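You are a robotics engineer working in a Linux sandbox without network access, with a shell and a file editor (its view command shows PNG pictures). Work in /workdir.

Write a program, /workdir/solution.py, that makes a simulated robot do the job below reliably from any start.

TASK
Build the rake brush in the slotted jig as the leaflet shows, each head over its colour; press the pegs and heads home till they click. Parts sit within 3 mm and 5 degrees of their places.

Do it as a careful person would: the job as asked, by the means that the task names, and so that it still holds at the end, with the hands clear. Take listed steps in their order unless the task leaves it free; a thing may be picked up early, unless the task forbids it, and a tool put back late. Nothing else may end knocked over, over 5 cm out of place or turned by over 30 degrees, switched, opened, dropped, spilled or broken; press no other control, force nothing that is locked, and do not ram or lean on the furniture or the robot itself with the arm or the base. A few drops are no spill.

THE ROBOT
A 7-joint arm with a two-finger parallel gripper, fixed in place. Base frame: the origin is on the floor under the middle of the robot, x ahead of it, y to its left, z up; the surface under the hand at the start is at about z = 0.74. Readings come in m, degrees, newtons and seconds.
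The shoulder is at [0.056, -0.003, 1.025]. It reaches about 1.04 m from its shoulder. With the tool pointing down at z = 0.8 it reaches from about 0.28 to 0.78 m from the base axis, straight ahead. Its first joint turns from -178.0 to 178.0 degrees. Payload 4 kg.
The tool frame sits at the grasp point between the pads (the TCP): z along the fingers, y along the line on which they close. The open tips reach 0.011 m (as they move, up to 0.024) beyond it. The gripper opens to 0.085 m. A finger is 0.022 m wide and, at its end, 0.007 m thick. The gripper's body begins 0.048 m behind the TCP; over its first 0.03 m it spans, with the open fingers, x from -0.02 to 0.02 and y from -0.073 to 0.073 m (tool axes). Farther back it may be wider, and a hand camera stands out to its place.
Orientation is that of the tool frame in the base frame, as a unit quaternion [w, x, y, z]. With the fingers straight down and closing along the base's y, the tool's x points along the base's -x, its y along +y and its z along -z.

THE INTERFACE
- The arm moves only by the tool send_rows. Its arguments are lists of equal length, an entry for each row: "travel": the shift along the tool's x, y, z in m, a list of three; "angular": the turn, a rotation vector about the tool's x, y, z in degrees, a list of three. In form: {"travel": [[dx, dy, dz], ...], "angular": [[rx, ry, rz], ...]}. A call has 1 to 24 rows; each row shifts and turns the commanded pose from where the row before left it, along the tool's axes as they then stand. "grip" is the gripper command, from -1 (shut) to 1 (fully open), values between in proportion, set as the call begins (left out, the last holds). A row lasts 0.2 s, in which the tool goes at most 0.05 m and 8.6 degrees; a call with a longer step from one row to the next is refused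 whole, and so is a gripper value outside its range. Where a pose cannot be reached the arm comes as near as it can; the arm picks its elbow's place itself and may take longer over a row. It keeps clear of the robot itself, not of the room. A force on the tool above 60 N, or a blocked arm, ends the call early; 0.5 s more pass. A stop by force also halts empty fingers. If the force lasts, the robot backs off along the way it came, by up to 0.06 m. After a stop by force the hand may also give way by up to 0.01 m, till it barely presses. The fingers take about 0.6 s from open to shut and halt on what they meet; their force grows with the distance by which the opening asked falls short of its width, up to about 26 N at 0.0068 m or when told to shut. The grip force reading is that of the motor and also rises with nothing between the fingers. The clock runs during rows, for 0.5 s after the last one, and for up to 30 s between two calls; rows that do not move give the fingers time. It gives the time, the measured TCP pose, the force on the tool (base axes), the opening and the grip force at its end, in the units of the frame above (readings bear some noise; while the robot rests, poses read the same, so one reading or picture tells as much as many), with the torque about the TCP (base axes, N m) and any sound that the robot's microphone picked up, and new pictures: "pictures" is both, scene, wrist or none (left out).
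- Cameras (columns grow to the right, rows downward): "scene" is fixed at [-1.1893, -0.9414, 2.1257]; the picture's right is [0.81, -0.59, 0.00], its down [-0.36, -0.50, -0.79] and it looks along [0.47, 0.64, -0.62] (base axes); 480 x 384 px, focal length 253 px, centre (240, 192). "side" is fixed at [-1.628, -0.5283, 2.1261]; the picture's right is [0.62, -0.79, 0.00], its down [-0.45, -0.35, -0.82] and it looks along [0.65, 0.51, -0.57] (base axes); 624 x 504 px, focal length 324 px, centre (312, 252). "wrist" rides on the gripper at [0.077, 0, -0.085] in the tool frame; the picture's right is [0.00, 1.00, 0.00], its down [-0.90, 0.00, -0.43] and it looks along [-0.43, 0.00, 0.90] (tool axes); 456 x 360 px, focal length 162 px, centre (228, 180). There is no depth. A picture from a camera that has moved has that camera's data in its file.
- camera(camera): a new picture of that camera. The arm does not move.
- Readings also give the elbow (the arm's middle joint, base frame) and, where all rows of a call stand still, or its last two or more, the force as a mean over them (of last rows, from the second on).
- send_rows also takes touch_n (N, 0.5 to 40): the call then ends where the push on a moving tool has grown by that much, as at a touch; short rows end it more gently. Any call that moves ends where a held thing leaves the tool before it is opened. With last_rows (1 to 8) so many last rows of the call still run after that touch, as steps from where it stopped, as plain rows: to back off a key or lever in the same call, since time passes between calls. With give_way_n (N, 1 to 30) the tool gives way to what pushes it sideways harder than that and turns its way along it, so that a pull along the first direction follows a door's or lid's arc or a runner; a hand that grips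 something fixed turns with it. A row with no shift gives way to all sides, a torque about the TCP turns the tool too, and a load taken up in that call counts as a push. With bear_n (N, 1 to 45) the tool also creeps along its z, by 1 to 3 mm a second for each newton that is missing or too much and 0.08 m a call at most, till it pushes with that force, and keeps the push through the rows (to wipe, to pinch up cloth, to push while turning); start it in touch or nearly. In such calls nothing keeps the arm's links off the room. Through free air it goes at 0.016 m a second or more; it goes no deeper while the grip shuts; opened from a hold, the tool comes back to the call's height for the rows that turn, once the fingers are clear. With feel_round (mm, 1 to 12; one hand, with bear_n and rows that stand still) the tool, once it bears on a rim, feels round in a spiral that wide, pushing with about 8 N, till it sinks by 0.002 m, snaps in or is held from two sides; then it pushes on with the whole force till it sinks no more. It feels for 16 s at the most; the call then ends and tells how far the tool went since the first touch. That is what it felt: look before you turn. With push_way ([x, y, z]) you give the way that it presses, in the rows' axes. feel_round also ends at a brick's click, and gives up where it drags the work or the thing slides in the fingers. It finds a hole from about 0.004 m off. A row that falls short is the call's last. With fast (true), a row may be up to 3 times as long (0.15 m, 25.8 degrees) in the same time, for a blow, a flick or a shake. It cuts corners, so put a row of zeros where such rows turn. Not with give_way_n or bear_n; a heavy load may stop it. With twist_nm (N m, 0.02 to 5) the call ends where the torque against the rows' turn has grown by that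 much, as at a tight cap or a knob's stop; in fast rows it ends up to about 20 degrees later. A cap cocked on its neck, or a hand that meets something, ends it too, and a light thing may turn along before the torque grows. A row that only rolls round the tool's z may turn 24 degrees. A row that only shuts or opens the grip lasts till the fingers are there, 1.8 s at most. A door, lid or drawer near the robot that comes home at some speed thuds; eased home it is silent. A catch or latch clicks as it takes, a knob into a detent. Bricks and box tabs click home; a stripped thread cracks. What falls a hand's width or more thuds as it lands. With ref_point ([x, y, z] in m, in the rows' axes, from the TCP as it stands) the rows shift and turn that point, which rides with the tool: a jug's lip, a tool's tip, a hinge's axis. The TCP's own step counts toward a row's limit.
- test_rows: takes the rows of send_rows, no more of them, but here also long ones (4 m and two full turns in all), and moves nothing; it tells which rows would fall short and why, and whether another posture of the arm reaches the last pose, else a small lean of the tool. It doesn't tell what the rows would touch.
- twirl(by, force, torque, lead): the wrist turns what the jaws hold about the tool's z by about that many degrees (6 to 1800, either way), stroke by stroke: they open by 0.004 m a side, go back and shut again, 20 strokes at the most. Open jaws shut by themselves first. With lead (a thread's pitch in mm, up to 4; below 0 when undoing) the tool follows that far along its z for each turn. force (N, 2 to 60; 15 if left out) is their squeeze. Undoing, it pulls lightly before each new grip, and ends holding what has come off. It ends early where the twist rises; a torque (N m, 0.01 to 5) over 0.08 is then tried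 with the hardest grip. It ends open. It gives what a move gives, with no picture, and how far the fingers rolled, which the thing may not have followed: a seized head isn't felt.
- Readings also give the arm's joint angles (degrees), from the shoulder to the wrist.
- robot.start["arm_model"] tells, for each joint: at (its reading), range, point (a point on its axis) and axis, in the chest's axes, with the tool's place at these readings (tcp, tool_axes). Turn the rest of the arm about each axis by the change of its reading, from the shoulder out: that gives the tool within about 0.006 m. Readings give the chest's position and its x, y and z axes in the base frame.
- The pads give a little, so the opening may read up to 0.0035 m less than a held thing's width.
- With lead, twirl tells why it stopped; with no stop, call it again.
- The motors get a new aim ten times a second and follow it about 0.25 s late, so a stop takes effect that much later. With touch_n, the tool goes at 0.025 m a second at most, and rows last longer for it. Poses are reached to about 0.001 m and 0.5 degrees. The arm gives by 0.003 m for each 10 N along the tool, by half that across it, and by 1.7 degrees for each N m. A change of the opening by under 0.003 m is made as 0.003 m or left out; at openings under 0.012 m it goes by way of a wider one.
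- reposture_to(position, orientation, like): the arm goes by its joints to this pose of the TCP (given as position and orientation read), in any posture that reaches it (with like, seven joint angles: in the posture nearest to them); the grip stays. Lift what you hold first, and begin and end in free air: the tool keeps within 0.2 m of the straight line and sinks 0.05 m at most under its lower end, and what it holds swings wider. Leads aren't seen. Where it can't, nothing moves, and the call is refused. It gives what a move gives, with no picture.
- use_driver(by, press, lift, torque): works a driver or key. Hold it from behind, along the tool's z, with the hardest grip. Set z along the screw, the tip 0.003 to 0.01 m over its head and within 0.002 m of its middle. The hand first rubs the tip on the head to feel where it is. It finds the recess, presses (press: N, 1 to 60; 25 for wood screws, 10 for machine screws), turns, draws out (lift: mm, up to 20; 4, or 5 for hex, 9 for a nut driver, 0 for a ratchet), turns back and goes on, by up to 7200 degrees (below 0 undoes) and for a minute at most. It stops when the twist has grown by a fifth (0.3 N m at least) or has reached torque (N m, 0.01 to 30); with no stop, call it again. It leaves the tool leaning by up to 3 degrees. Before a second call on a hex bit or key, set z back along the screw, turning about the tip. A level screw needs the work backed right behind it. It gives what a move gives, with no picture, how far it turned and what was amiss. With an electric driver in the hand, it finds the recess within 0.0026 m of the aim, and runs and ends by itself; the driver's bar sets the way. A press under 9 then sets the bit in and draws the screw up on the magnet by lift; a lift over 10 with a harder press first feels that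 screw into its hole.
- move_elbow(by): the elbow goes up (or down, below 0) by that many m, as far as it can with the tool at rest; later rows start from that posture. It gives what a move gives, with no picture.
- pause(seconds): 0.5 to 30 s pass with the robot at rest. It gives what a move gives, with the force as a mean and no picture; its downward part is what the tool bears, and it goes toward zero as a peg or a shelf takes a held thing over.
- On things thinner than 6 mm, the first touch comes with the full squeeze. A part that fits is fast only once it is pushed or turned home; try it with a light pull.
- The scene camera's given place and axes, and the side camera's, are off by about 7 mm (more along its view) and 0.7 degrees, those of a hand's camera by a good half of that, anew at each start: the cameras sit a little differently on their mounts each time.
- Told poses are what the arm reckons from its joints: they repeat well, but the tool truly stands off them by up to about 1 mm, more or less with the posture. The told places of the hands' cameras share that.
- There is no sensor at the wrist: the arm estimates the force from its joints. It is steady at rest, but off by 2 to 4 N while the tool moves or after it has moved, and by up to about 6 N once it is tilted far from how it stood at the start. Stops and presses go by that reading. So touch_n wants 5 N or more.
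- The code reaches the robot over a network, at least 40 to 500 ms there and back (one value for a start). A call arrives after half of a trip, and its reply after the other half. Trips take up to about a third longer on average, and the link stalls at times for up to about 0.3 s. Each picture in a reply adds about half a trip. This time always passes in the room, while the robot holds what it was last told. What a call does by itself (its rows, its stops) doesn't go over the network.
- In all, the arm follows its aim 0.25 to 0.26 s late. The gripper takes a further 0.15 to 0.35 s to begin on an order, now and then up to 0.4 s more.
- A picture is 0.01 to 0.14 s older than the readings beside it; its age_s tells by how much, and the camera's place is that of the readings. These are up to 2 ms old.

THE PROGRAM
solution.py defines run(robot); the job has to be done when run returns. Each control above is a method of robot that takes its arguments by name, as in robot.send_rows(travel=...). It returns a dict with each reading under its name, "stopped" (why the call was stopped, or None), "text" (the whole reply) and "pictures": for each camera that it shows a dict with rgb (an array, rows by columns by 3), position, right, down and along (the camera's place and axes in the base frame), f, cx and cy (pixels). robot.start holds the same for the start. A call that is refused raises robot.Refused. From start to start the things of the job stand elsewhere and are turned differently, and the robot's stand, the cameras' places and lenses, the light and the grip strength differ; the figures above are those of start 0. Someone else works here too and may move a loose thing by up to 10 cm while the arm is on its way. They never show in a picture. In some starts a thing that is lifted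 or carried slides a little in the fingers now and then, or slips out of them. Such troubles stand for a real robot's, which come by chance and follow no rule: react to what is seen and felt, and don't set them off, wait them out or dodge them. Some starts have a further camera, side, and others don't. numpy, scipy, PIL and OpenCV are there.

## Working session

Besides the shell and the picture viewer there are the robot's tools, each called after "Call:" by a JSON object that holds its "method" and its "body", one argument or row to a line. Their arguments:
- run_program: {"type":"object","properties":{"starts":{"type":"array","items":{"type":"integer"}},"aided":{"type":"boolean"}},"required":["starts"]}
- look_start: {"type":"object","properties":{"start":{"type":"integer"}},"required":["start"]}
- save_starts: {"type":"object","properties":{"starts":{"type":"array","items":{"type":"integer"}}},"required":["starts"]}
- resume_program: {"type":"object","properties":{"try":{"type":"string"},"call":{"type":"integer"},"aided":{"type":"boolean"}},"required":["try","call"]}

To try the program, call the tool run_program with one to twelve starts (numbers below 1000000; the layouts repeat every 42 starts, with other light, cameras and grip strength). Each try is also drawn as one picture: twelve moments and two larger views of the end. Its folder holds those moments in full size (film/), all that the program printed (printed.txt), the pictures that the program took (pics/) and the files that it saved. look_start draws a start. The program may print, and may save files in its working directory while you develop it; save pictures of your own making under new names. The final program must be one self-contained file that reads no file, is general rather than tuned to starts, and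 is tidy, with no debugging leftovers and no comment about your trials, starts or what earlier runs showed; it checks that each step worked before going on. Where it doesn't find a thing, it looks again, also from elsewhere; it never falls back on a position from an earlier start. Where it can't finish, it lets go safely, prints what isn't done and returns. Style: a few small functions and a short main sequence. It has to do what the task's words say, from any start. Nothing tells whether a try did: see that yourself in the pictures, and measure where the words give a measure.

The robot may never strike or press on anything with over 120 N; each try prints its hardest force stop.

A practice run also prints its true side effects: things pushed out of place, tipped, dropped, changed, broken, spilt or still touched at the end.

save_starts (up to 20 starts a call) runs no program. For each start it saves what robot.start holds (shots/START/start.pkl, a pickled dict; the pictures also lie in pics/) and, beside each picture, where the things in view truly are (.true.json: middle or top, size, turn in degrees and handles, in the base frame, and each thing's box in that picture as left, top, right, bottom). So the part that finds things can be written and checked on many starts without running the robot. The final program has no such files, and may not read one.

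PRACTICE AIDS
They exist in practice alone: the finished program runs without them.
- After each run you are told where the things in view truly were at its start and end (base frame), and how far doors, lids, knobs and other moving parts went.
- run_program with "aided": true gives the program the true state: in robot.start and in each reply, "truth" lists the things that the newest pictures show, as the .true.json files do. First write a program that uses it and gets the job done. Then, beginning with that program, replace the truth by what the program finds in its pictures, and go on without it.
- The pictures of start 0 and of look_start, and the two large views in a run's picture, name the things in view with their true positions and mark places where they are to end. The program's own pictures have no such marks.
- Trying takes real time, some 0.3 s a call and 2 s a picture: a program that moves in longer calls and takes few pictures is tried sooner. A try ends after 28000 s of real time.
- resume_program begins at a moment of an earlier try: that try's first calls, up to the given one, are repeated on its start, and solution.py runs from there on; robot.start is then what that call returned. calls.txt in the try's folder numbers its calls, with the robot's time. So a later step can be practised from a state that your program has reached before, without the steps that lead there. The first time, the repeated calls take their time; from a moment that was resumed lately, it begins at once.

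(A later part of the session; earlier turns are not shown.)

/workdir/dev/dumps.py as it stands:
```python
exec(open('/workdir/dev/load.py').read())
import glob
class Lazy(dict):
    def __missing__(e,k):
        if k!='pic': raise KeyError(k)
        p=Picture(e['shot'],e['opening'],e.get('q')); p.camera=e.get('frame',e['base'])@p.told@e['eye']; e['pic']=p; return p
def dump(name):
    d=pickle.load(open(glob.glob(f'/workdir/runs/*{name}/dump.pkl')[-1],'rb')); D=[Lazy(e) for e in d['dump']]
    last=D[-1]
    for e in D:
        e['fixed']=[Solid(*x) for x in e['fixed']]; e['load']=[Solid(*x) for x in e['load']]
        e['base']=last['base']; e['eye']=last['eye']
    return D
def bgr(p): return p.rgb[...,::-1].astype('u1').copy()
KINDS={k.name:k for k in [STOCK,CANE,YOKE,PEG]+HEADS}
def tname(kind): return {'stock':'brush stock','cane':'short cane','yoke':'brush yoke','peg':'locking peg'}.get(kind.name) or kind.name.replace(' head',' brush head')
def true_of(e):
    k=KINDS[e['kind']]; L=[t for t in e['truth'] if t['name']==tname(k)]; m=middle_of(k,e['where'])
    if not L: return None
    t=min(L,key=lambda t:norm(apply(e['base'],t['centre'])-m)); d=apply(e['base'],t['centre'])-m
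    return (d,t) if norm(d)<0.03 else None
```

Call:
{"method": "run_program", "body": {
  "starts": [64,65,66,67,68,69,70,84],
  "aided": true
}}

```text
start 64: the program ran to its end; ended at 1093 s after 626 calls; force stops 0; side effects: none; picture: runs/038_start64/film.png
truly, at the start (base frame, m): brush stock middle [0.491, 0.021, 0.751], turned -87.0 degrees; brush yoke middle [0.544, -0.264, 0.745], turned -92.0 degrees; short cane middle [0.687, 0.122, 0.778], turned -90.0 degrees; short cane middle [0.687, 0.081, 0.778], turned -90.0 degrees; short cane middle [0.687, 0.04, 0.778], turned -90.0 degrees; short cane middle [0.687, -0.001, 0.778], turned -90.0 degrees; flax brush head middle [0.429, -0.154, 0.749], turned 30.0 degrees; pine brush head middle [0.451, -0.213, 0.749], turned -112.0 degrees; rush brush head middle [0.65, -0.487, 0.749], turned -22.0 degrees; heather brush head middle [0.595, -0.285, 0.755], turned -129.0 degrees; hemp brush head middle [0.592, -0.355, 0.749], turned -89.0 degrees; locking peg middle [0.532, -0.095, 0.746], turned 6.0 degrees; locking peg middle [0.609, 0.051, 0.746], turned -120.0 degrees; rake brush leaflet middle [0.816, -0.224, 0.873], turned -90.0 degrees; madder ink bottle middle [0.51, -0.54, 0.775], turned -95.0 degrees; walnut ink bottle middle [0.61, -0.555, 0.775], turned -86.0 degrees
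truly, at the end (base frame, m): brush stock middle [0.62, -0.15, 0.802], turned -90.0 degrees; brush yoke middle [0.62, -0.151, 0.868], turned -90.0 degrees; short cane middle [0.62, -0.106, 0.875], turned -90.0 degrees; short cane middle [0.62, -0.129, 0.875], turned -90.0 degrees; short cane middle [0.621, -0.151, 0.875], turned -90.0 degrees; short cane middle [0.621, -0.173, 0.875], turned -90.0 degrees; short cane middle [0.621, -0.195, 0.875], turned -90.0 degrees; flax brush head middle [0.62, -0.106, 0.928], turned 89.0 degrees; rush brush head middle [0.62, -0.15, 0.928], turned 89.0 degrees; heather brush head middle [0.62, -0.173, 0.928], turned 103.0 degrees; hemp brush head middle [0.62, -0.195, 0.928], turned 91.0 degrees; locking peg middle [0.62, -0.084, 0.866], turned 123.0 degrees; locking peg middle [0.62, -0.216, 0.867], turned -150.0 degrees; rake brush leaflet middle [0.816, -0.224, 0.873], turned -90.0 degrees
The brush is built.
calls 624 t 1093 mounted 14 clicks 7 parked heat peg cpu 119

start 65: the program ran to its end; ended at 1328 s after 727 calls; force stops 0; side effects: none; picture: runs/038_start65/film.png
truly, at the start (base frame, m): brush stock middle [0.554, -0.009, 0.751], turned -83.0 degrees; brush yoke middle [0.465, -0.392, 0.745], turned -101.0 degrees; short cane middle [0.687, 0.072, 0.778], turned -90.0 degrees; short cane middle [0.687, 0.031, 0.778], turned -90.0 degrees; short cane middle [0.687, -0.01, 0.778], turned -90.0 degrees; short cane middle [0.687, -0.051, 0.778], turned -90.0 degrees; short cane middle [0.687, -0.092, 0.778], turned -90.0 degrees; flax brush head middle [0.56, -0.187, 0.749], turned 94.0 degrees; pine brush head middle [0.552, -0.503, 0.749], turned -73.0 degrees; rush brush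 head middle [0.53, -0.246, 0.749], turned 170.0 degrees; heather brush head middle [0.67, -0.163, 0.749], turned 17.0 degrees; hemp brush head middle [0.746, -0.525, 0.749], turned 111.0 degrees; locking peg middle [0.827, 0.056, 0.746], turned 11.0 degrees; locking peg middle [0.625, 0.136, 0.746], turned -114.0 degrees; twine bridle middle [0.51, 0.185, 0.749], turned -90.0 degrees; rake brush leaflet middle [0.83, -0.218, 0.873], turned -90.0 degrees
truly, at the end (base frame, m): brush stock middle [0.62, -0.2, 0.802], turned -90.0 degrees; brush yoke middle [0.621, -0.2, 0.868], turned -90.0 degrees; short cane middle [0.621, -0.156, 0.875], turned -88.0 degrees; short cane middle [0.621, -0.178, 0.875], turned -90.0 degrees; short cane middle [0.62, -0.2, 0.875], turned -93.0 degrees; short cane middle [0.621, -0.222, 0.875], turned -89.0 degrees; short cane middle [0.621, -0.244, 0.875], turned -79.0 degrees; flax brush head middle [0.62, -0.155, 0.928], turned 75.0 degrees; pine brush head middle [0.62, -0.178, 0.928], turned 88.0 degrees; rush brush head middle [0.62, -0.2, 0.928], turned 106.0 degrees; heather brush head middle [0.62, -0.222, 0.928], turned -136.0 degrees; hemp brush head middle [0.62, -0.244, 0.928], turned 104.0 degrees; locking peg middle [0.62, -0.266, 0.866], turned -131.0 degrees; locking peg middle [0.62, -0.134, 0.866], turned 94.0 degrees; rake brush leaflet middle [0.83, -0.218, 0.873], turned -90.0 degrees
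Trying again: the arm was stopped: the held thing left the tool; the commanded pose is now the measured one.
Trying again: the fingers missed the peg.
The brush is built.
calls 727 t 1328 mounted 14 clicks 7 parked rush flax peg hemp cpu 174

start 66: the program ran to its end; ended at 1117 s after 667 calls; force stops 0; side effects: none; picture: runs/038_start66/film.png
truly, at the start (base frame, m): brush stock middle [0.327, 0.362, 0.751], turned -54.0 degrees; brush yoke middle [0.683, 0.119, 0.745], turned 155.0 degrees; short cane middle [0.429, 0.543, 0.778], turned -45.0 degrees; short cane middle [0.458, 0.514, 0.778], turned -45.0 degrees; short cane middle [0.486, 0.485, 0.778], turned -45.0 degrees; short cane middle [0.515, 0.456, 0.778], turned -45.0 degrees; flax brush head middle [0.638, 0.151, 0.759], turned 70.0 degrees; pine brush head middle [0.466, 0.268, 0.749], turned 104.0 degrees; rush brush head middle [0.598, 0.254, 0.749], turned -128.0 degrees; heather brush head middle [0.461, 0.175, 0.749], turned 135.0 degrees; hemp brush head middle [0.601, 0.109, 0.754], turned -49.0 degrees; locking peg middle [0.527, 0.27, 0.746], turned 89.0 degrees; locking peg middle [0.618, 0.398, 0.746], turned -62.0 degrees; twine bridle middle [0.194, 0.527, 0.749], turned -45.0 degrees; brass collar middle [0.141, 0.58, 0.751], turned -45.0 degrees; new tuft middle [0.233, 0.629, 0.777], turned -45.0 degrees
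truly, at the end (base frame, m): brush stock middle [0.545, 0.332, 0.802], turned -45.0 degrees; brush yoke middle [0.545, 0.332, 0.868], turned 135.0 degrees; short cane middle [0.514, 0.363, 0.875], turned -45.0 degrees; short cane middle [0.53, 0.348, 0.875], turned -45.0 degrees; short cane middle [0.545, 0.332, 0.875], turned -45.0 degrees; short cane middle [0.561, 0.316, 0.875], turned -45.0 degrees; short cane middle [0.576, 0.301, 0.875], turned -50.0 degrees; flax brush head middle [0.513, 0.364, 0.928], turned 125.0 degrees; pine brush head middle [0.529, 0.348, 0.928], turned 146.0 degrees; rush brush head middle [0.545, 0.333, 0.928], turned 57.0 degrees; heather brush head middle [0.561, 0.316, 0.928], turned 132.0 degrees; hemp brush head middle [0.576, 0.301, 0.928], turned -120.0 degrees; locking peg middle [0.592, 0.286, 0.866], turned -74.0 degrees; locking peg middle [0.498, 0.379, 0.866], turned 123.0 degrees; rake brush leaflet middle [0.692, 0.509, 0.873], turned -45.0 degrees
Trying again: the arm was stopped: the held thing left the tool; the commanded pose is now the measured one.
The brush is built.
calls 667 t 1117 mounted 14 clicks 7 parked peg flax rush cpu 141

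start 67: the program ran to its end; ended at 1127 s after 628 calls; force stops 0; side effects: none; picture: runs/038_start67/film.png
truly, at the start (base frame, m): brush stock middle [0.574, 0.048, 0.751], turned -67.0 degrees; brush yoke middle [0.496, -0.301, 0.745], turned 77.0 degrees; short cane middle [0.737, 0.131, 0.778], turned -90.0 degrees; short cane middle [0.737, 0.09, 0.778], turned -90.0 degrees; short cane middle [0.737, 0.049, 0.778], turned -90.0 degrees; short cane middle [0.737, 0.008, 0.778], turned -90.0 degrees; flax brush head middle [0.587, -0.328, 0.749], turned 156.0 degrees; pine brush head middle [0.601, -0.222, 0.749], turned 48.0 degrees; rush brush head middle [0.553, -0.257, 0.749], turned -99.0 degrees; heather brush head middle [0.517, -0.105, 0.749], turned 59.0 degrees; hemp brush head middle [0.757, -0.131, 0.749], turned 129.0 degrees; locking peg middle [0.579, -0.123, 0.746], turned -93.0 degrees; twine bridle middle [0.56, 0.285, 0.749], turned -90.0 degrees; new tuft middle [0.66, 0.33, 0.777], turned -90.0 degrees; rake brush leaflet middle [0.894, -0.1, 0.873], turned -90.0 degrees; brass collar middle [0.56, 0.36, 0.751], turned -90.0 degrees
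truly, at the end (base frame, m): brush stock middle [0.67, -0.1, 0.802], turned -90.0 degrees; brush yoke middle [0.67, -0.1, 0.868], turned 90.0 degrees; short cane middle [0.67, -0.056, 0.875], turned -180.0 degrees; short cane middle [0.67, -0.078, 0.875], turned -179.0 degrees; short cane middle [0.67, -0.1, 0.875], turned -180.0 degrees; short cane middle [0.67, -0.122, 0.875], turned -180.0 degrees; short cane middle [0.67, -0.144, 0.875], turned -92.0 degrees; flax brush head middle [0.67, -0.056, 0.928], turned 87.0 degrees; pine brush head middle [0.67, -0.078, 0.928], turned 90.0 degrees; rush brush head middle [0.67, -0.1, 0.928], turned 90.0 degrees; heather brush head middle [0.67, -0.122, 0.928], turned 88.0 degrees; hemp brush head middle [0.67, -0.144, 0.928], turned 125.0 degrees; locking peg middle [0.67, -0.034, 0.866], turned 108.0 degrees; locking peg middle [0.67, -0.166, 0.866], turned -111.0 degrees; rake brush leaflet middle [0.894, -0.1, 0.873], turned -90.0 degrees
The brush is built.
calls 628 t 1126 mounted 14 clicks 7 parked hemp peg cpu 99

start 68: the program ran to its end; ended at 1183 s after 698 calls; force stops 0; side effects: none; picture: runs/038_start68/film.png
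truly, at the start (base frame, m): brush stock middle [0.58, 0.135, 0.751], turned -83.0 degrees; brush yoke middle [0.569, -0.308, 0.745], turned 94.0 degrees; short cane middle [0.737, 0.172, 0.778], turned -90.0 degrees; short cane middle [0.737, 0.131, 0.778], turned -90.0 degrees; short cane middle [0.737, 0.008, 0.778], turned -90.0 degrees; flax brush head middle [0.628, -0.313, 0.749], turned 26.0 degrees; pine brush head middle [0.56, -0.123, 0.749], turned -119.0 degrees; rush brush head middle [0.509, -0.224, 0.749], turned 45.0 degrees; heather brush head middle [0.604, -0.136, 0.749], turned -110.0 degrees; hemp brush head middle [0.75, -0.027, 0.749], turned -5.0 degrees; rake brush leaflet middle [0.897, -0.098, 0.873], turned -90.0 degrees
truly, at the end (base frame, m): brush stock middle [0.67, -0.1, 0.802], turned -90.0 degrees; brush yoke middle [0.67, -0.1, 0.868], turned 90.0 degrees; short cane middle [0.67, -0.056, 0.875], turned -176.0 degrees; short cane middle [0.67, -0.078, 0.875], turned -179.0 degrees; short cane middle [0.67, -0.1, 0.875], turned -90.0 degrees; short cane middle [0.67, -0.122, 0.875], turned -91.0 degrees; short cane middle [0.67, -0.144, 0.875], turned -90.0 degrees; flax brush head middle [0.67, -0.057, 0.928], turned 87.0 degrees; pine brush head middle [0.67, -0.078, 0.928], turned 89.0 degrees; rush brush head middle [0.67, -0.1, 0.928], turned 78.0 degrees; heather brush head middle [0.67, -0.122, 0.928], turned 79.0 degrees; hemp brush head middle [0.67, -0.144, 0.928], turned 105.0 degrees; locking peg middle [0.67, -0.166, 0.867], turned -139.0 degrees; locking peg middle [0.67, -0.034, 0.866], turned 101.0 degrees; rake brush leaflet middle [0.897, -0.098, 0.873], turned -90.0 degrees
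Trying again: a part slipped out of the fingers.
The brush is built.
calls 698 t 1183 mounted 14 clicks 7 parked peg hemp heat [stoc 17 [3.0, -0.0]] [flax 36 [1.0, -3.0]] cpu 143

start 69: the program ran to its end; ended at 1070 s after 655 calls; force stops 0; side effects: none; picture: runs/038_start69/film.png
truly, at the start (base frame, m): brush stock middle [0.553, 0.141, 0.751], turned -88.0 degrees; brush yoke middle [0.515, -0.055, 0.745], turned 40.0 degrees; short cane middle [0.737, 0.222, 0.778], turned -90.0 degrees; pine brush head middle [0.533, -0.26, 0.749], turned 37.0 degrees; rush brush head middle [0.559, -0.124, 0.749], turned 83.0 degrees; heather brush head middle [0.47, -0.13, 0.754], turned -126.0 degrees; hemp brush head middle [0.685, -0.174, 0.761], turned 162.0 degrees; locking peg middle [0.632, 0.303, 0.746], turned -73.0 degrees; locking peg middle [0.651, 0.113, 0.746], turned 7.0 degrees; madder ink bottle middle [0.56, -0.44, 0.775], turned -95.0 degrees; woad ink bottle middle [0.56, -0.515, 0.775], turned -84.0 degrees; walnut ink bottle middle [0.66, -0.455, 0.775], turned -86.0 degrees; weld ink bottle middle [0.56, -0.59, 0.775], turned -98.0 degrees
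truly, at the end (base frame, m): brush stock middle [0.67, -0.05, 0.802], turned -90.0 degrees; brush yoke middle [0.67, -0.05, 0.868], turned 90.0 degrees; short cane middle [0.67, -0.006, 0.875], turned 180.0 degrees; short cane middle [0.67, -0.028, 0.875], turned -180.0 degrees; short cane middle [0.67, -0.05, 0.875], turned -180.0 degrees; short cane middle [0.67, -0.072, 0.875], turned 179.0 degrees; short cane middle [0.671, -0.094, 0.875], turned -91.0 degrees; flax brush head middle [0.67, -0.005, 0.928], turned 104.0 degrees; pine brush head middle [0.67, -0.028, 0.928], turned 89.0 degrees; rush brush head middle [0.67, -0.05, 0.928], turned 89.0 degrees; heather brush head middle [0.67, -0.072, 0.928], turned 105.0 degrees; hemp brush head middle [0.67, -0.094, 0.928], turned 125.0 degrees; locking peg middle [0.67, -0.116, 0.866], turned -96.0 degrees; locking peg middle [0.67, 0.016, 0.866], turned 122.0 degrees; rake brush leaflet middle [0.875, -0.031, 0.873], turned -93.0 degrees
The brush is built.
calls 655 t 1070 mounted 14 clicks 7 parked flax heat peg hemp cpu 123

start 70: the program ran to its end; ended at 1526 s after 834 calls; force stops 0; side effects: none; picture: runs/038_start70/film.png
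truly, at the start (base frame, m): brush stock middle [0.552, 0.027, 0.751], turned -111.0 degrees; brush yoke middle [0.816, -0.431, 0.745], turned 55.0 degrees; short cane middle [0.737, 0.081, 0.778], turned -90.0 degrees; short cane middle [0.737, 0.04, 0.778], turned -90.0 degrees; short cane middle [0.737, -0.001, 0.778], turned -90.0 degrees; short cane middle [0.737, -0.042, 0.778], turned -90.0 degrees; flax brush head middle [0.608, -0.478, 0.749], turned 8.0 degrees; pine brush head middle [0.754, -0.255, 0.755], turned -41.0 degrees; rush brush head middle [0.485, -0.232, 0.749], turned -148.0 degrees; heather brush head middle [0.545, -0.277, 0.749], turned 6.0 degrees; hemp brush head middle [0.574, -0.099, 0.749], turned -172.0 degrees; locking peg middle [0.745, -0.172, 0.746], turned 89.0 degrees; locking peg middle [0.548, -0.156, 0.746], turned 107.0 degrees; twine bridle middle [0.56, 0.235, 0.749], turned -90.0 degrees; rake brush leaflet middle [0.894, -0.134, 0.873], turned -90.0 degrees; new tuft middle [0.66, 0.28, 0.777], turned -90.0 degrees
truly, at the end (base frame, m): brush stock middle [0.67, -0.15, 0.802], turned -90.0 degrees; brush yoke middle [0.67, -0.15, 0.868], turned 90.0 degrees; short cane middle [0.671, -0.106, 0.875], turned -179.0 degrees; short cane middle [0.671, -0.128, 0.875], turned -89.0 degrees; short cane middle [0.67, -0.15, 0.875], turned -89.0 degrees; short cane middle [0.67, -0.172, 0.875], turned -91.0 degrees; short cane middle [0.67, -0.194, 0.875], turned -90.0 degrees; flax brush head middle [0.67, -0.106, 0.928], turned 88.0 degrees; pine brush head middle [0.67, -0.128, 0.928], turned 78.0 degrees; rush brush head middle [0.67, -0.151, 0.928], turned 92.0 degrees; heather brush head middle [0.67, -0.172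, 0.928], turned 90.0 degrees; hemp brush head middle [0.67, -0.194, 0.928], turned 77.0 degrees; locking peg middle [0.67, -0.084, 0.866], turned 89.0 degrees; locking peg middle [0.67, -0.216, 0.866], turned -118.0 degrees; rake brush leaflet middle [0.893, -0.131, 0.873], turned -91.0 degrees
Trying again: the fingers missed the hemp head.
Trying again: the pine head didn't go in.
Trying again: the pine head didn't go in.
The brush is built.
calls 832 t 1526 mounted 14 clicks 7 parked peg SHOVE yoke [rush 12 [1.0, -2.0]] pine cpu 266

start 84: the program ran to its end; ended at 1509 s after 865 calls; force stops 0; side effects: none; picture: runs/038_start84/film.png
truly, at the start (base frame, m): brush stock middle [0.458, -0.35, 0.751], turned -109.0 degrees; brush yoke middle [0.252, -0.625, 0.745], turned 46.0 degrees; short cane middle [0.62, -0.422, 0.778], turned -135.0 degrees; short cane middle [0.591, -0.451, 0.778], turned -135.0 degrees; short cane middle [0.562, -0.48, 0.778], turned -135.0 degrees; flax brush head middle [0.285, -0.687, 0.761], turned 61.0 degrees; pine brush head middle [0.292, -0.791, 0.749], turned 1.0 degrees; rush brush head middle [0.186, -0.591, 0.749], turned 155.0 degrees; heather brush head middle [0.249, -0.81, 0.749], turned 92.0 degrees; hemp brush head middle [0.34, -0.508, 0.749], turned 134.0 degrees; madder ink bottle middle [0.085, -0.707, 0.775], turned -140.0 degrees; woad ink bottle middle [0.032, -0.76, 0.775], turned -129.0 degrees
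truly, at the end (base frame, m): brush stock middle [0.438, -0.51, 0.802], turned -135.0 degrees; brush yoke middle [0.438, -0.51, 0.868], turned 45.0 degrees; short cane middle [0.469, -0.478, 0.875], turned 138.0 degrees; short cane middle [0.454, -0.494, 0.875], turned 137.0 degrees; short cane middle [0.438, -0.51, 0.875], turned 145.0 degrees; short cane middle [0.423, -0.525, 0.875], turned 135.0 degrees; short cane middle [0.407, -0.54, 0.875], turned -140.0 degrees; flax brush head middle [0.469, -0.478, 0.928], turned 7.0 degrees; pine brush head middle [0.454, -0.494, 0.928], turned 6.0 degrees; rush brush head middle [0.438, -0.509, 0.928], turned 46.0 degrees; heather brush head middle [0.422, -0.525, 0.928], turned 58.0 degrees; hemp brush head middle [0.407, -0.54, 0.928], turned 28.0 degrees; locking peg middle [0.392, -0.556, 0.867], turned 159.0 degrees; locking peg middle [0.485, -0.463, 0.866], turned 64.0 degrees; rake brush leaflet middle [0.597, -0.667, 0.873], turned -135.0 degrees
Trying again: a part slipped out of the fingers.
Trying again: a part slipped out of the fingers.
Trying again: the arm was stopped: the held thing left the tool; the commanded pose is now the measured one.
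Trying again: the heather head didn't go in.
The brush is built.
calls 865 t 1509 mounted 14 clicks 7 parked peg hemp peg [heat 13 [-0.0, -2.0]] pine flax cpu 224
```

```bash
cd /workdir/runs; grep -E "(mounted|release) pine" 038_start64/log.txt; for s in 70 84; do echo "=== $s"; grep -B19 -A3 "^!! mount the .* didn't go in" 038_start$s/log.txt | cut -c1-150| sed 's/send  //'; done
```

```text
   before release pine head true-est [-0.2, 0.5, 0.4] tilt 0/0
   mounted pine head true-est [0.4, 1.8, 1.0] tilt 1/0
=== 70
   #624 t1131 repo  [80.6, -107.9, 93.3] w35.6 [0.1, 1.3, -0.9]  
   #625 t1132 repo  [80.5, -107.5, 64.8] w35.6 [0.7, 1.7, -0.2]  
   #626 t1134 send {'touch_n': 7} [80.6, -107.8, 27.8] w35.6 [1.2, 0.5, 1.7]  
   #627 t1136 send {'grip': -1.0} [80.6, -107.9, 29.0] w17.6 [1.4, 0.3, 1.1]  
   #628 t1137 [80.2, -108.1, 63.1] w17.6 [1.0, 0.2, -1.2]  
   #629 t1138 [80.4, -108.2, 63.1] w17.6 [0.7, 0.1, -0.4]  
   held pine head true-est [-1.0, -0.2, 6.6] tilt 79/90
   #630 t1142 repo  [96.0, -115.6, 440.6] w17.6 [0.8, 1.8, -2.6]  
   #631 t1144 repo  [41.7, -21.2, 287.4] w17.6 [1.8, -0.8, -0.6]  
   #632 t1146 repo  [0.1, 41.8, 363.2] w17.6 [1.0, 0.3, -1.0]  
   #633 t1148 repo  [0.1, 42.3, 226.5] w17.6 [1.1, 0.3, 0.7]  
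   #634 t1149 [0.1, 42.0, 227.0] w17.6 [1.1, 0.4, 0.7]  
   hover pine head true-est [-0.5, 6.9, 1.0] tilt 11/0
   #635 t1150 send {'touch_n': 7} [0.3, 41.8, 212.3] w17.6 [1.0, -0.8, 0.7]  
   #636 t1151 [0.5, 41.9, 209.0] w17.6 [0.5, -0.6, 1.1]  
   #637 t1152 [0.6, 41.8, 205.9] w17.6 [0.2, -0.4, 1.0]  
   #638 t1153 [0.3, 42.0, 202.6] w17.6 [0.4, -0.1, 1.2]  
   #639 t1154 send {'touch_n': 7} [0.5, 41.5, 200.0] w17.6 [0.7, 0.1, 2.0] stopped in row 4: TOUCH; the commanded pose now lies on the row's line, as 
  enter True calls 6 off [0.5, -0.3, 8.5]
!! mount the pine head didn't go in
   #640 t1156 [0.4, 41.3, 260.3] w17.6 [1.1, 0.2, -0.2]  
   #641 t1158 repo  [0.3, 41.1, 333.7] w17.6 [1.4, -0.3, -1.5]  
   #642 t1161 repo  [38.1, -23.6, 253.7] w17.6 [0.4, 0.5, -0.6]  
--
   #682 t1252 repo  [81.0, -108.5, 93.2] w35.3 [0.3, 0.5, 0.2]  
   #683 t1254 repo  [80.6, -108.8, 64.5] w35.3 [1.1, 0.6, -0.5]  
   #684 t1256 send {'touch_n': 7} [80.9, -108.9, 28.4] w35.3 [0.5, 1.1, 0.7]  
   #685 t1257 send {'grip': -1.0} [80.8, -109.0, 28.3] w17.6 [0.5, 1.2, 0.7]  
   #686 t1258 [81.0, -108.3, 63.9] w17.6 [1.3, 1.3, -1.1]  
   #687 t1259 [80.8, -108.3, 63.5] w17.6 [1.3, 1.3, -1.1]  
   held pine head true-est [-2.0, -0.2, 7.1] tilt 79/90
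   #688 t1263 repo  [94.9, -116.4, 438.1] w17.6 [0.8, 1.4, -1.9]  
   #689 t1265 repo  [41.2, -22.6, 286.6] w17.6 [0.9, -0.0, 0.9]  
   #690 t1268 repo  [0.2, 41.3, 362.1] w17.6 [0.1, -0.8, 0.2]  
   #691 t1269 repo  [0.2, 41.2, 226.5] w17.6 [0.7, -1.4, 0.4]  
   #692 t1270 [0.2, 40.9, 227.0] w17.6 [0.8, -1.5, 0.5]  
   hover pine head true-est [0.4, 7.3, 1.3] tilt 11/0
   #693 t1271 send {'touch_n': 7} [0.6, 41.0, 213.0] w17.6 [0.4, -0.8, 0.9]  
   #694 t1272 [0.3, 41.2, 209.7] w17.6 [0.2, -1.3, 1.1]  
   #695 t1273 [0.4, 40.9, 206.6] w17.6 [0.3, -1.1, 1.1]  
   #696 t1274 [0.1, 41.3, 203.3] w17.6 [0.1, -1.1, 0.6]  
   #697 t1275 send {'touch_n': 7} [0.4, 41.0, 199.6] w17.6 [0.4, -1.2, 1.0] stopped in row 4: TOUCH; the commanded pose now lies on the row's line, as
  enter True calls 6 off [0.4, -0.1, 7.8]
!! mount the pine head didn't go in
   #698 t1277 [0.1, 41.0, 259.7] w17.6 [1.1, -0.6, -1.1]  
   #699 t1279 repo  [-0.2, 42.3, 333.5] w17.6 [0.5, -1.0, -0.2]  
   #700 t1282 repo  [37.8, -24.3, 253.3] w17.6 [1.2, 0.2, -0.4]  
=== 84
   #607 t1048 repo  [-90.5, -55.7, 197.5] w17.9 [1.1, -3.5, -1.0]  
   #608 t1052 repo  [-26.6, -13.3, 243.2] w17.9 [1.1, -3.9, -1.5]  
   #609 t1054 repo  [-0.0, -3.8, 243.7] w17.9 [0.4, -4.5, -0.7]  
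   #610 t1056 repo  [0.5, -4.0, 211.4] w17.7 [0.5, -3.9, -0.5]  
   #611 t1056 [0.3, -4.0, 211.7] w17.7 [0.6, -3.6, -0.3]  
   hover heather head true-est [-0.5, 15.2, -3.6] tilt 48/0
   #612 t1058 send {'touch_n': 7} [-0.5, -3.7, 197.7] w17.7 [0.1, -4.9, -0.4]  
   #613 t1058 [-0.4, -4.0, 194.1] w17.7 [-0.1, -5.7, -1.1]  
   #614 t1059 [0.3, -3.9, 193.9] w17.7 [-0.8, -5.1, 2.1]  
   #615 t1060 [-0.4, -3.9, 193.8] w17.7 [0.1, -5.1, 2.6]  
   #616 t1061 [-0.6, -3.9, 195.3] w17.7 [0.6, -4.7, -1.4]  
   #617 t1062 [-0.3, -3.8, 190.1] w17.7 [1.1, -4.9, -0.1]  
   #618 t1062 [-0.2, -4.3, 188.9] w17.7 [1.0, -4.7, 2.7]  
   #619 t1063 [0.1, -4.5, 188.8] w17.7 [0.6, -4.7, 3.7]  
   #620 t1064 [-0.9, -5.2, 188.5] w17.7 [0.9, -5.7, 3.8]  
   #621 t1065 [-0.9, -4.8, 190.1] w17.7 [0.3, -4.9, -0.8]  
   #622 t1066 [-0.4, -5.7, 188.4] w17.7 [0.9, -4.5, 3.9]  
   #623 t1067 send {'touch_n': 7} [-0.4, -5.6, 188.2] w17.7 [1.5, -5.0, 0.4] stopped in row 3: TOUCH; the commanded pose now lies on the row's line, a
  enter True calls 13 off [-0.4, -2.3, 11.4]
!! mount the heather head didn't go in
   #624 t1068 [-0.6, -5.9, 247.1] w17.7 [1.3, -4.9, 0.1]  
   #625 t1072 repo  [-27.3, -15.5, 243.4] w17.7 [1.9, -2.8, -3.3]  
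   #626 t1075 repo  [-94.4, -57.1, 198.0] w17.7 [0.6, -2.2, -0.7]  
```

```bash
cd /workdir/dev; cat t20.py; echo -----; cat t29.py; echo -----; cat t32.py
```

```text
exec(open('/workdir/dev/dumps.py').read())
np.set_printoptions(precision=2,suppress=True,linewidth=150)
def offline_bench(name,n):
    D=dump(name); start=pickle.load(open(glob.glob(f'/workdir/runs/*{name}/dump.pkl')[-1],'rb'))['start']
    e=[x for x in D if x['n']<=n][-1]
    class R: pass
    r=R(); r.start=start; b=Bench(r); b.arm.rebase(inv(e['base'])); b.fixed=e['fixed']; b.first_leaflet=b.leaflet=b.fixed[-2].pose@inv(LEAFLET[0].pose)
    for (nme,w,m),y in zip(e['parts'],[0,*ROW,0,-PEG_PLACE,PEG_PLACE,*ROW]):
        b.parts.append(Part(KINDS[nme],y)); b.parts[-1].pose=w; b.parts[-1].mounted=m
    b.arm.travel=lambda g,q,s:print('go',g[:3,3]*1000,g[:3,2],np.degrees(q)); b.picture=lambda:None
    return b
if __name__=='__main__':
    b=offline_bench('020_start9',370); y=b.parts[6]; m=middle_of(YOKE,y.pose); print(m,y.pose[:3,1])
    for side in (1,-1):
        try: b.look(m,0.16,side*18*y.pose[:3,1],at=y)
        except Trouble as t: print(t)
-----
# coverage: random lying parts near the built brush; which can be mounted / parked / shoved
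exec(open('/workdir/dev/t20.py').read().split("if __name__")[0])
import sys
name,kind,N=sys.argv[1],sys.argv[2],int(sys.argv[3]); b=offline_bench(name,9999); rng=np.random.default_rng(int(sys.argv[4]) if len(sys.argv)>4 else 0)
k={'peg':8,'head':12,'cane':4}[kind]; part=b.parts[k]
for i,p in enumerate(b.parts): p.pose=p.home if i<k else None; p.mounted=i<k; p.racked=False
res=[]
while len(res)<N:
    x,y=rng.uniform(-0.08,0.13),rng.uniform(-0.16,0.16); w=lying(part.kind,x,y,rng.uniform(0,360)); w=raised(w,floor_under(middle_of(part.kind,w)))
    g=clearance(w[None],balls_in(part.kind.solids),above_the_mat(b.solids(part)))[0]
    if g<-0.001 or (g>0.006): continue
    part.pose=w; t=time.time()
    r='park' if plan_parking(b.arm,part,b.solids(part)) else None
    t1=time.time()-t
    if not r:
        s=plan_shove(b.arm,part,b.solids(part)); r='shove %s z%s'%((s[2]*1000).round(),s[0][:3,2].round(1)) if s else 'NONE'
        print((middle_of(part.kind,w)*1000).round(),w[:2,2].round(1),r,'%.1fs %.1fs'%(t1,time.time()-t-t1),flush=True)
    res.append(r[:4])
print({r:res.count(r) for r in set(res)})
-----
# gutter cases
exec(open('/workdir/dev/t20.py').read().split("if __name__")[0])
import sys
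name=sys.argv[1]; b=offline_bench(name,9999); foot=b.leaflet
for k,y in eval(sys.argv[2]):
    part=b.parts[k]; b.set_leaflet(foot)
    for i,p in enumerate(b.parts): p.pose=p.home if i<k else None; p.mounted=i<k; p.racked=False
    r=part.kind.width/2
    part.pose=foot@lying(part.kind,-r,y/1000-foot[1,3],90); out=[]; t=time.time()
    for n in range(3):
        out.append(str((middle_of(part.kind,part.pose)[:2]*1000).round()))
        p=plan_parking(b.arm,part,b.solids(part))
        if p: out.append('PARK %.1f w%.0f'%(p.cost,p.width*1000)); break
        s=plan_nudge(b,part)
        if s: b.set_leaflet(shifted(b.leaflet,s[2]-0.004*X)); out.append('nudge %s'%(s[0][:3,3]*1000).round()); continue
        s=plan_shove(b.arm,part,b.solids(part))
        if s: part.pose=shifted(part.pose,0.85*s[2]); out.append('z%s'%s[0][:3,2].round(1))
    print(part.kind.name,*out,'%.0fs'%(time.time()-t),flush=True)
```

```bash
cd /workdir/dev; timeout 280 python t29.py 038_start67 head 25 1; timeout 280 python t29.py 038_start67 peg 25 2
```

```text
[27.  3. 55.] [ 0. -1.] shove [ 70. -99.   0.] z[ 0.7  0.7 -0.2] 21.5s 28.9s
{'park': 24, 'shov': 1}
[ 35. -67.   6.] [0.8 0.6] shove [-116.  -48.    0.] z[ 0.7  0.5 -0.6] 14.7s 22.1s
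[-4. 50. 52.] [0.2 1. ] shove [-118.   26.    0.] z[-0.1 -0.7 -0.7] 13.9s 17.5s
[-15.  72.   6.] [0.8 0.6] shove [-66. 100.   0.] z[ 0.6 -0.6 -0.5] 15.4s 19.0s
[ -0. -35.  52.] [-0.1 -1. ] shove [-118.   17.    0.] z[ 0.6  0.7 -0.3] 16.9s 13.5s
{'park': 21, 'shov': 4}
```

```bash
cd /workdir/dev; timeout 550 python t32.py 038_start67 "[(12,0),(12,100),(12,-120),(8,0),(8,-60),(8,150),(4,40),(4,-180)]"
```

```text
pine head [117.   0.] nudge [120.  10.  48.] [117.   0.] PARK 2.2 w18 7s
pine head [117. 100.] PARK 4.0 w68 3s
pine head [ 117. -120.] PARK 4.0 w68 3s
peg [120.   0.] nudge [120.  10.  48.] [120.   0.] PARK 3.2 w13 4s
peg [120. -60.] nudge [120. -30.  48.] [120. -60.] PARK 3.5 w13 3s
peg [120. 150.] PARK 6.0 w41 2s
cane [120.  40.] PARK 4.4 w66 2s
cane [ 120. -180.] PARK 4.8 w66 2s
```

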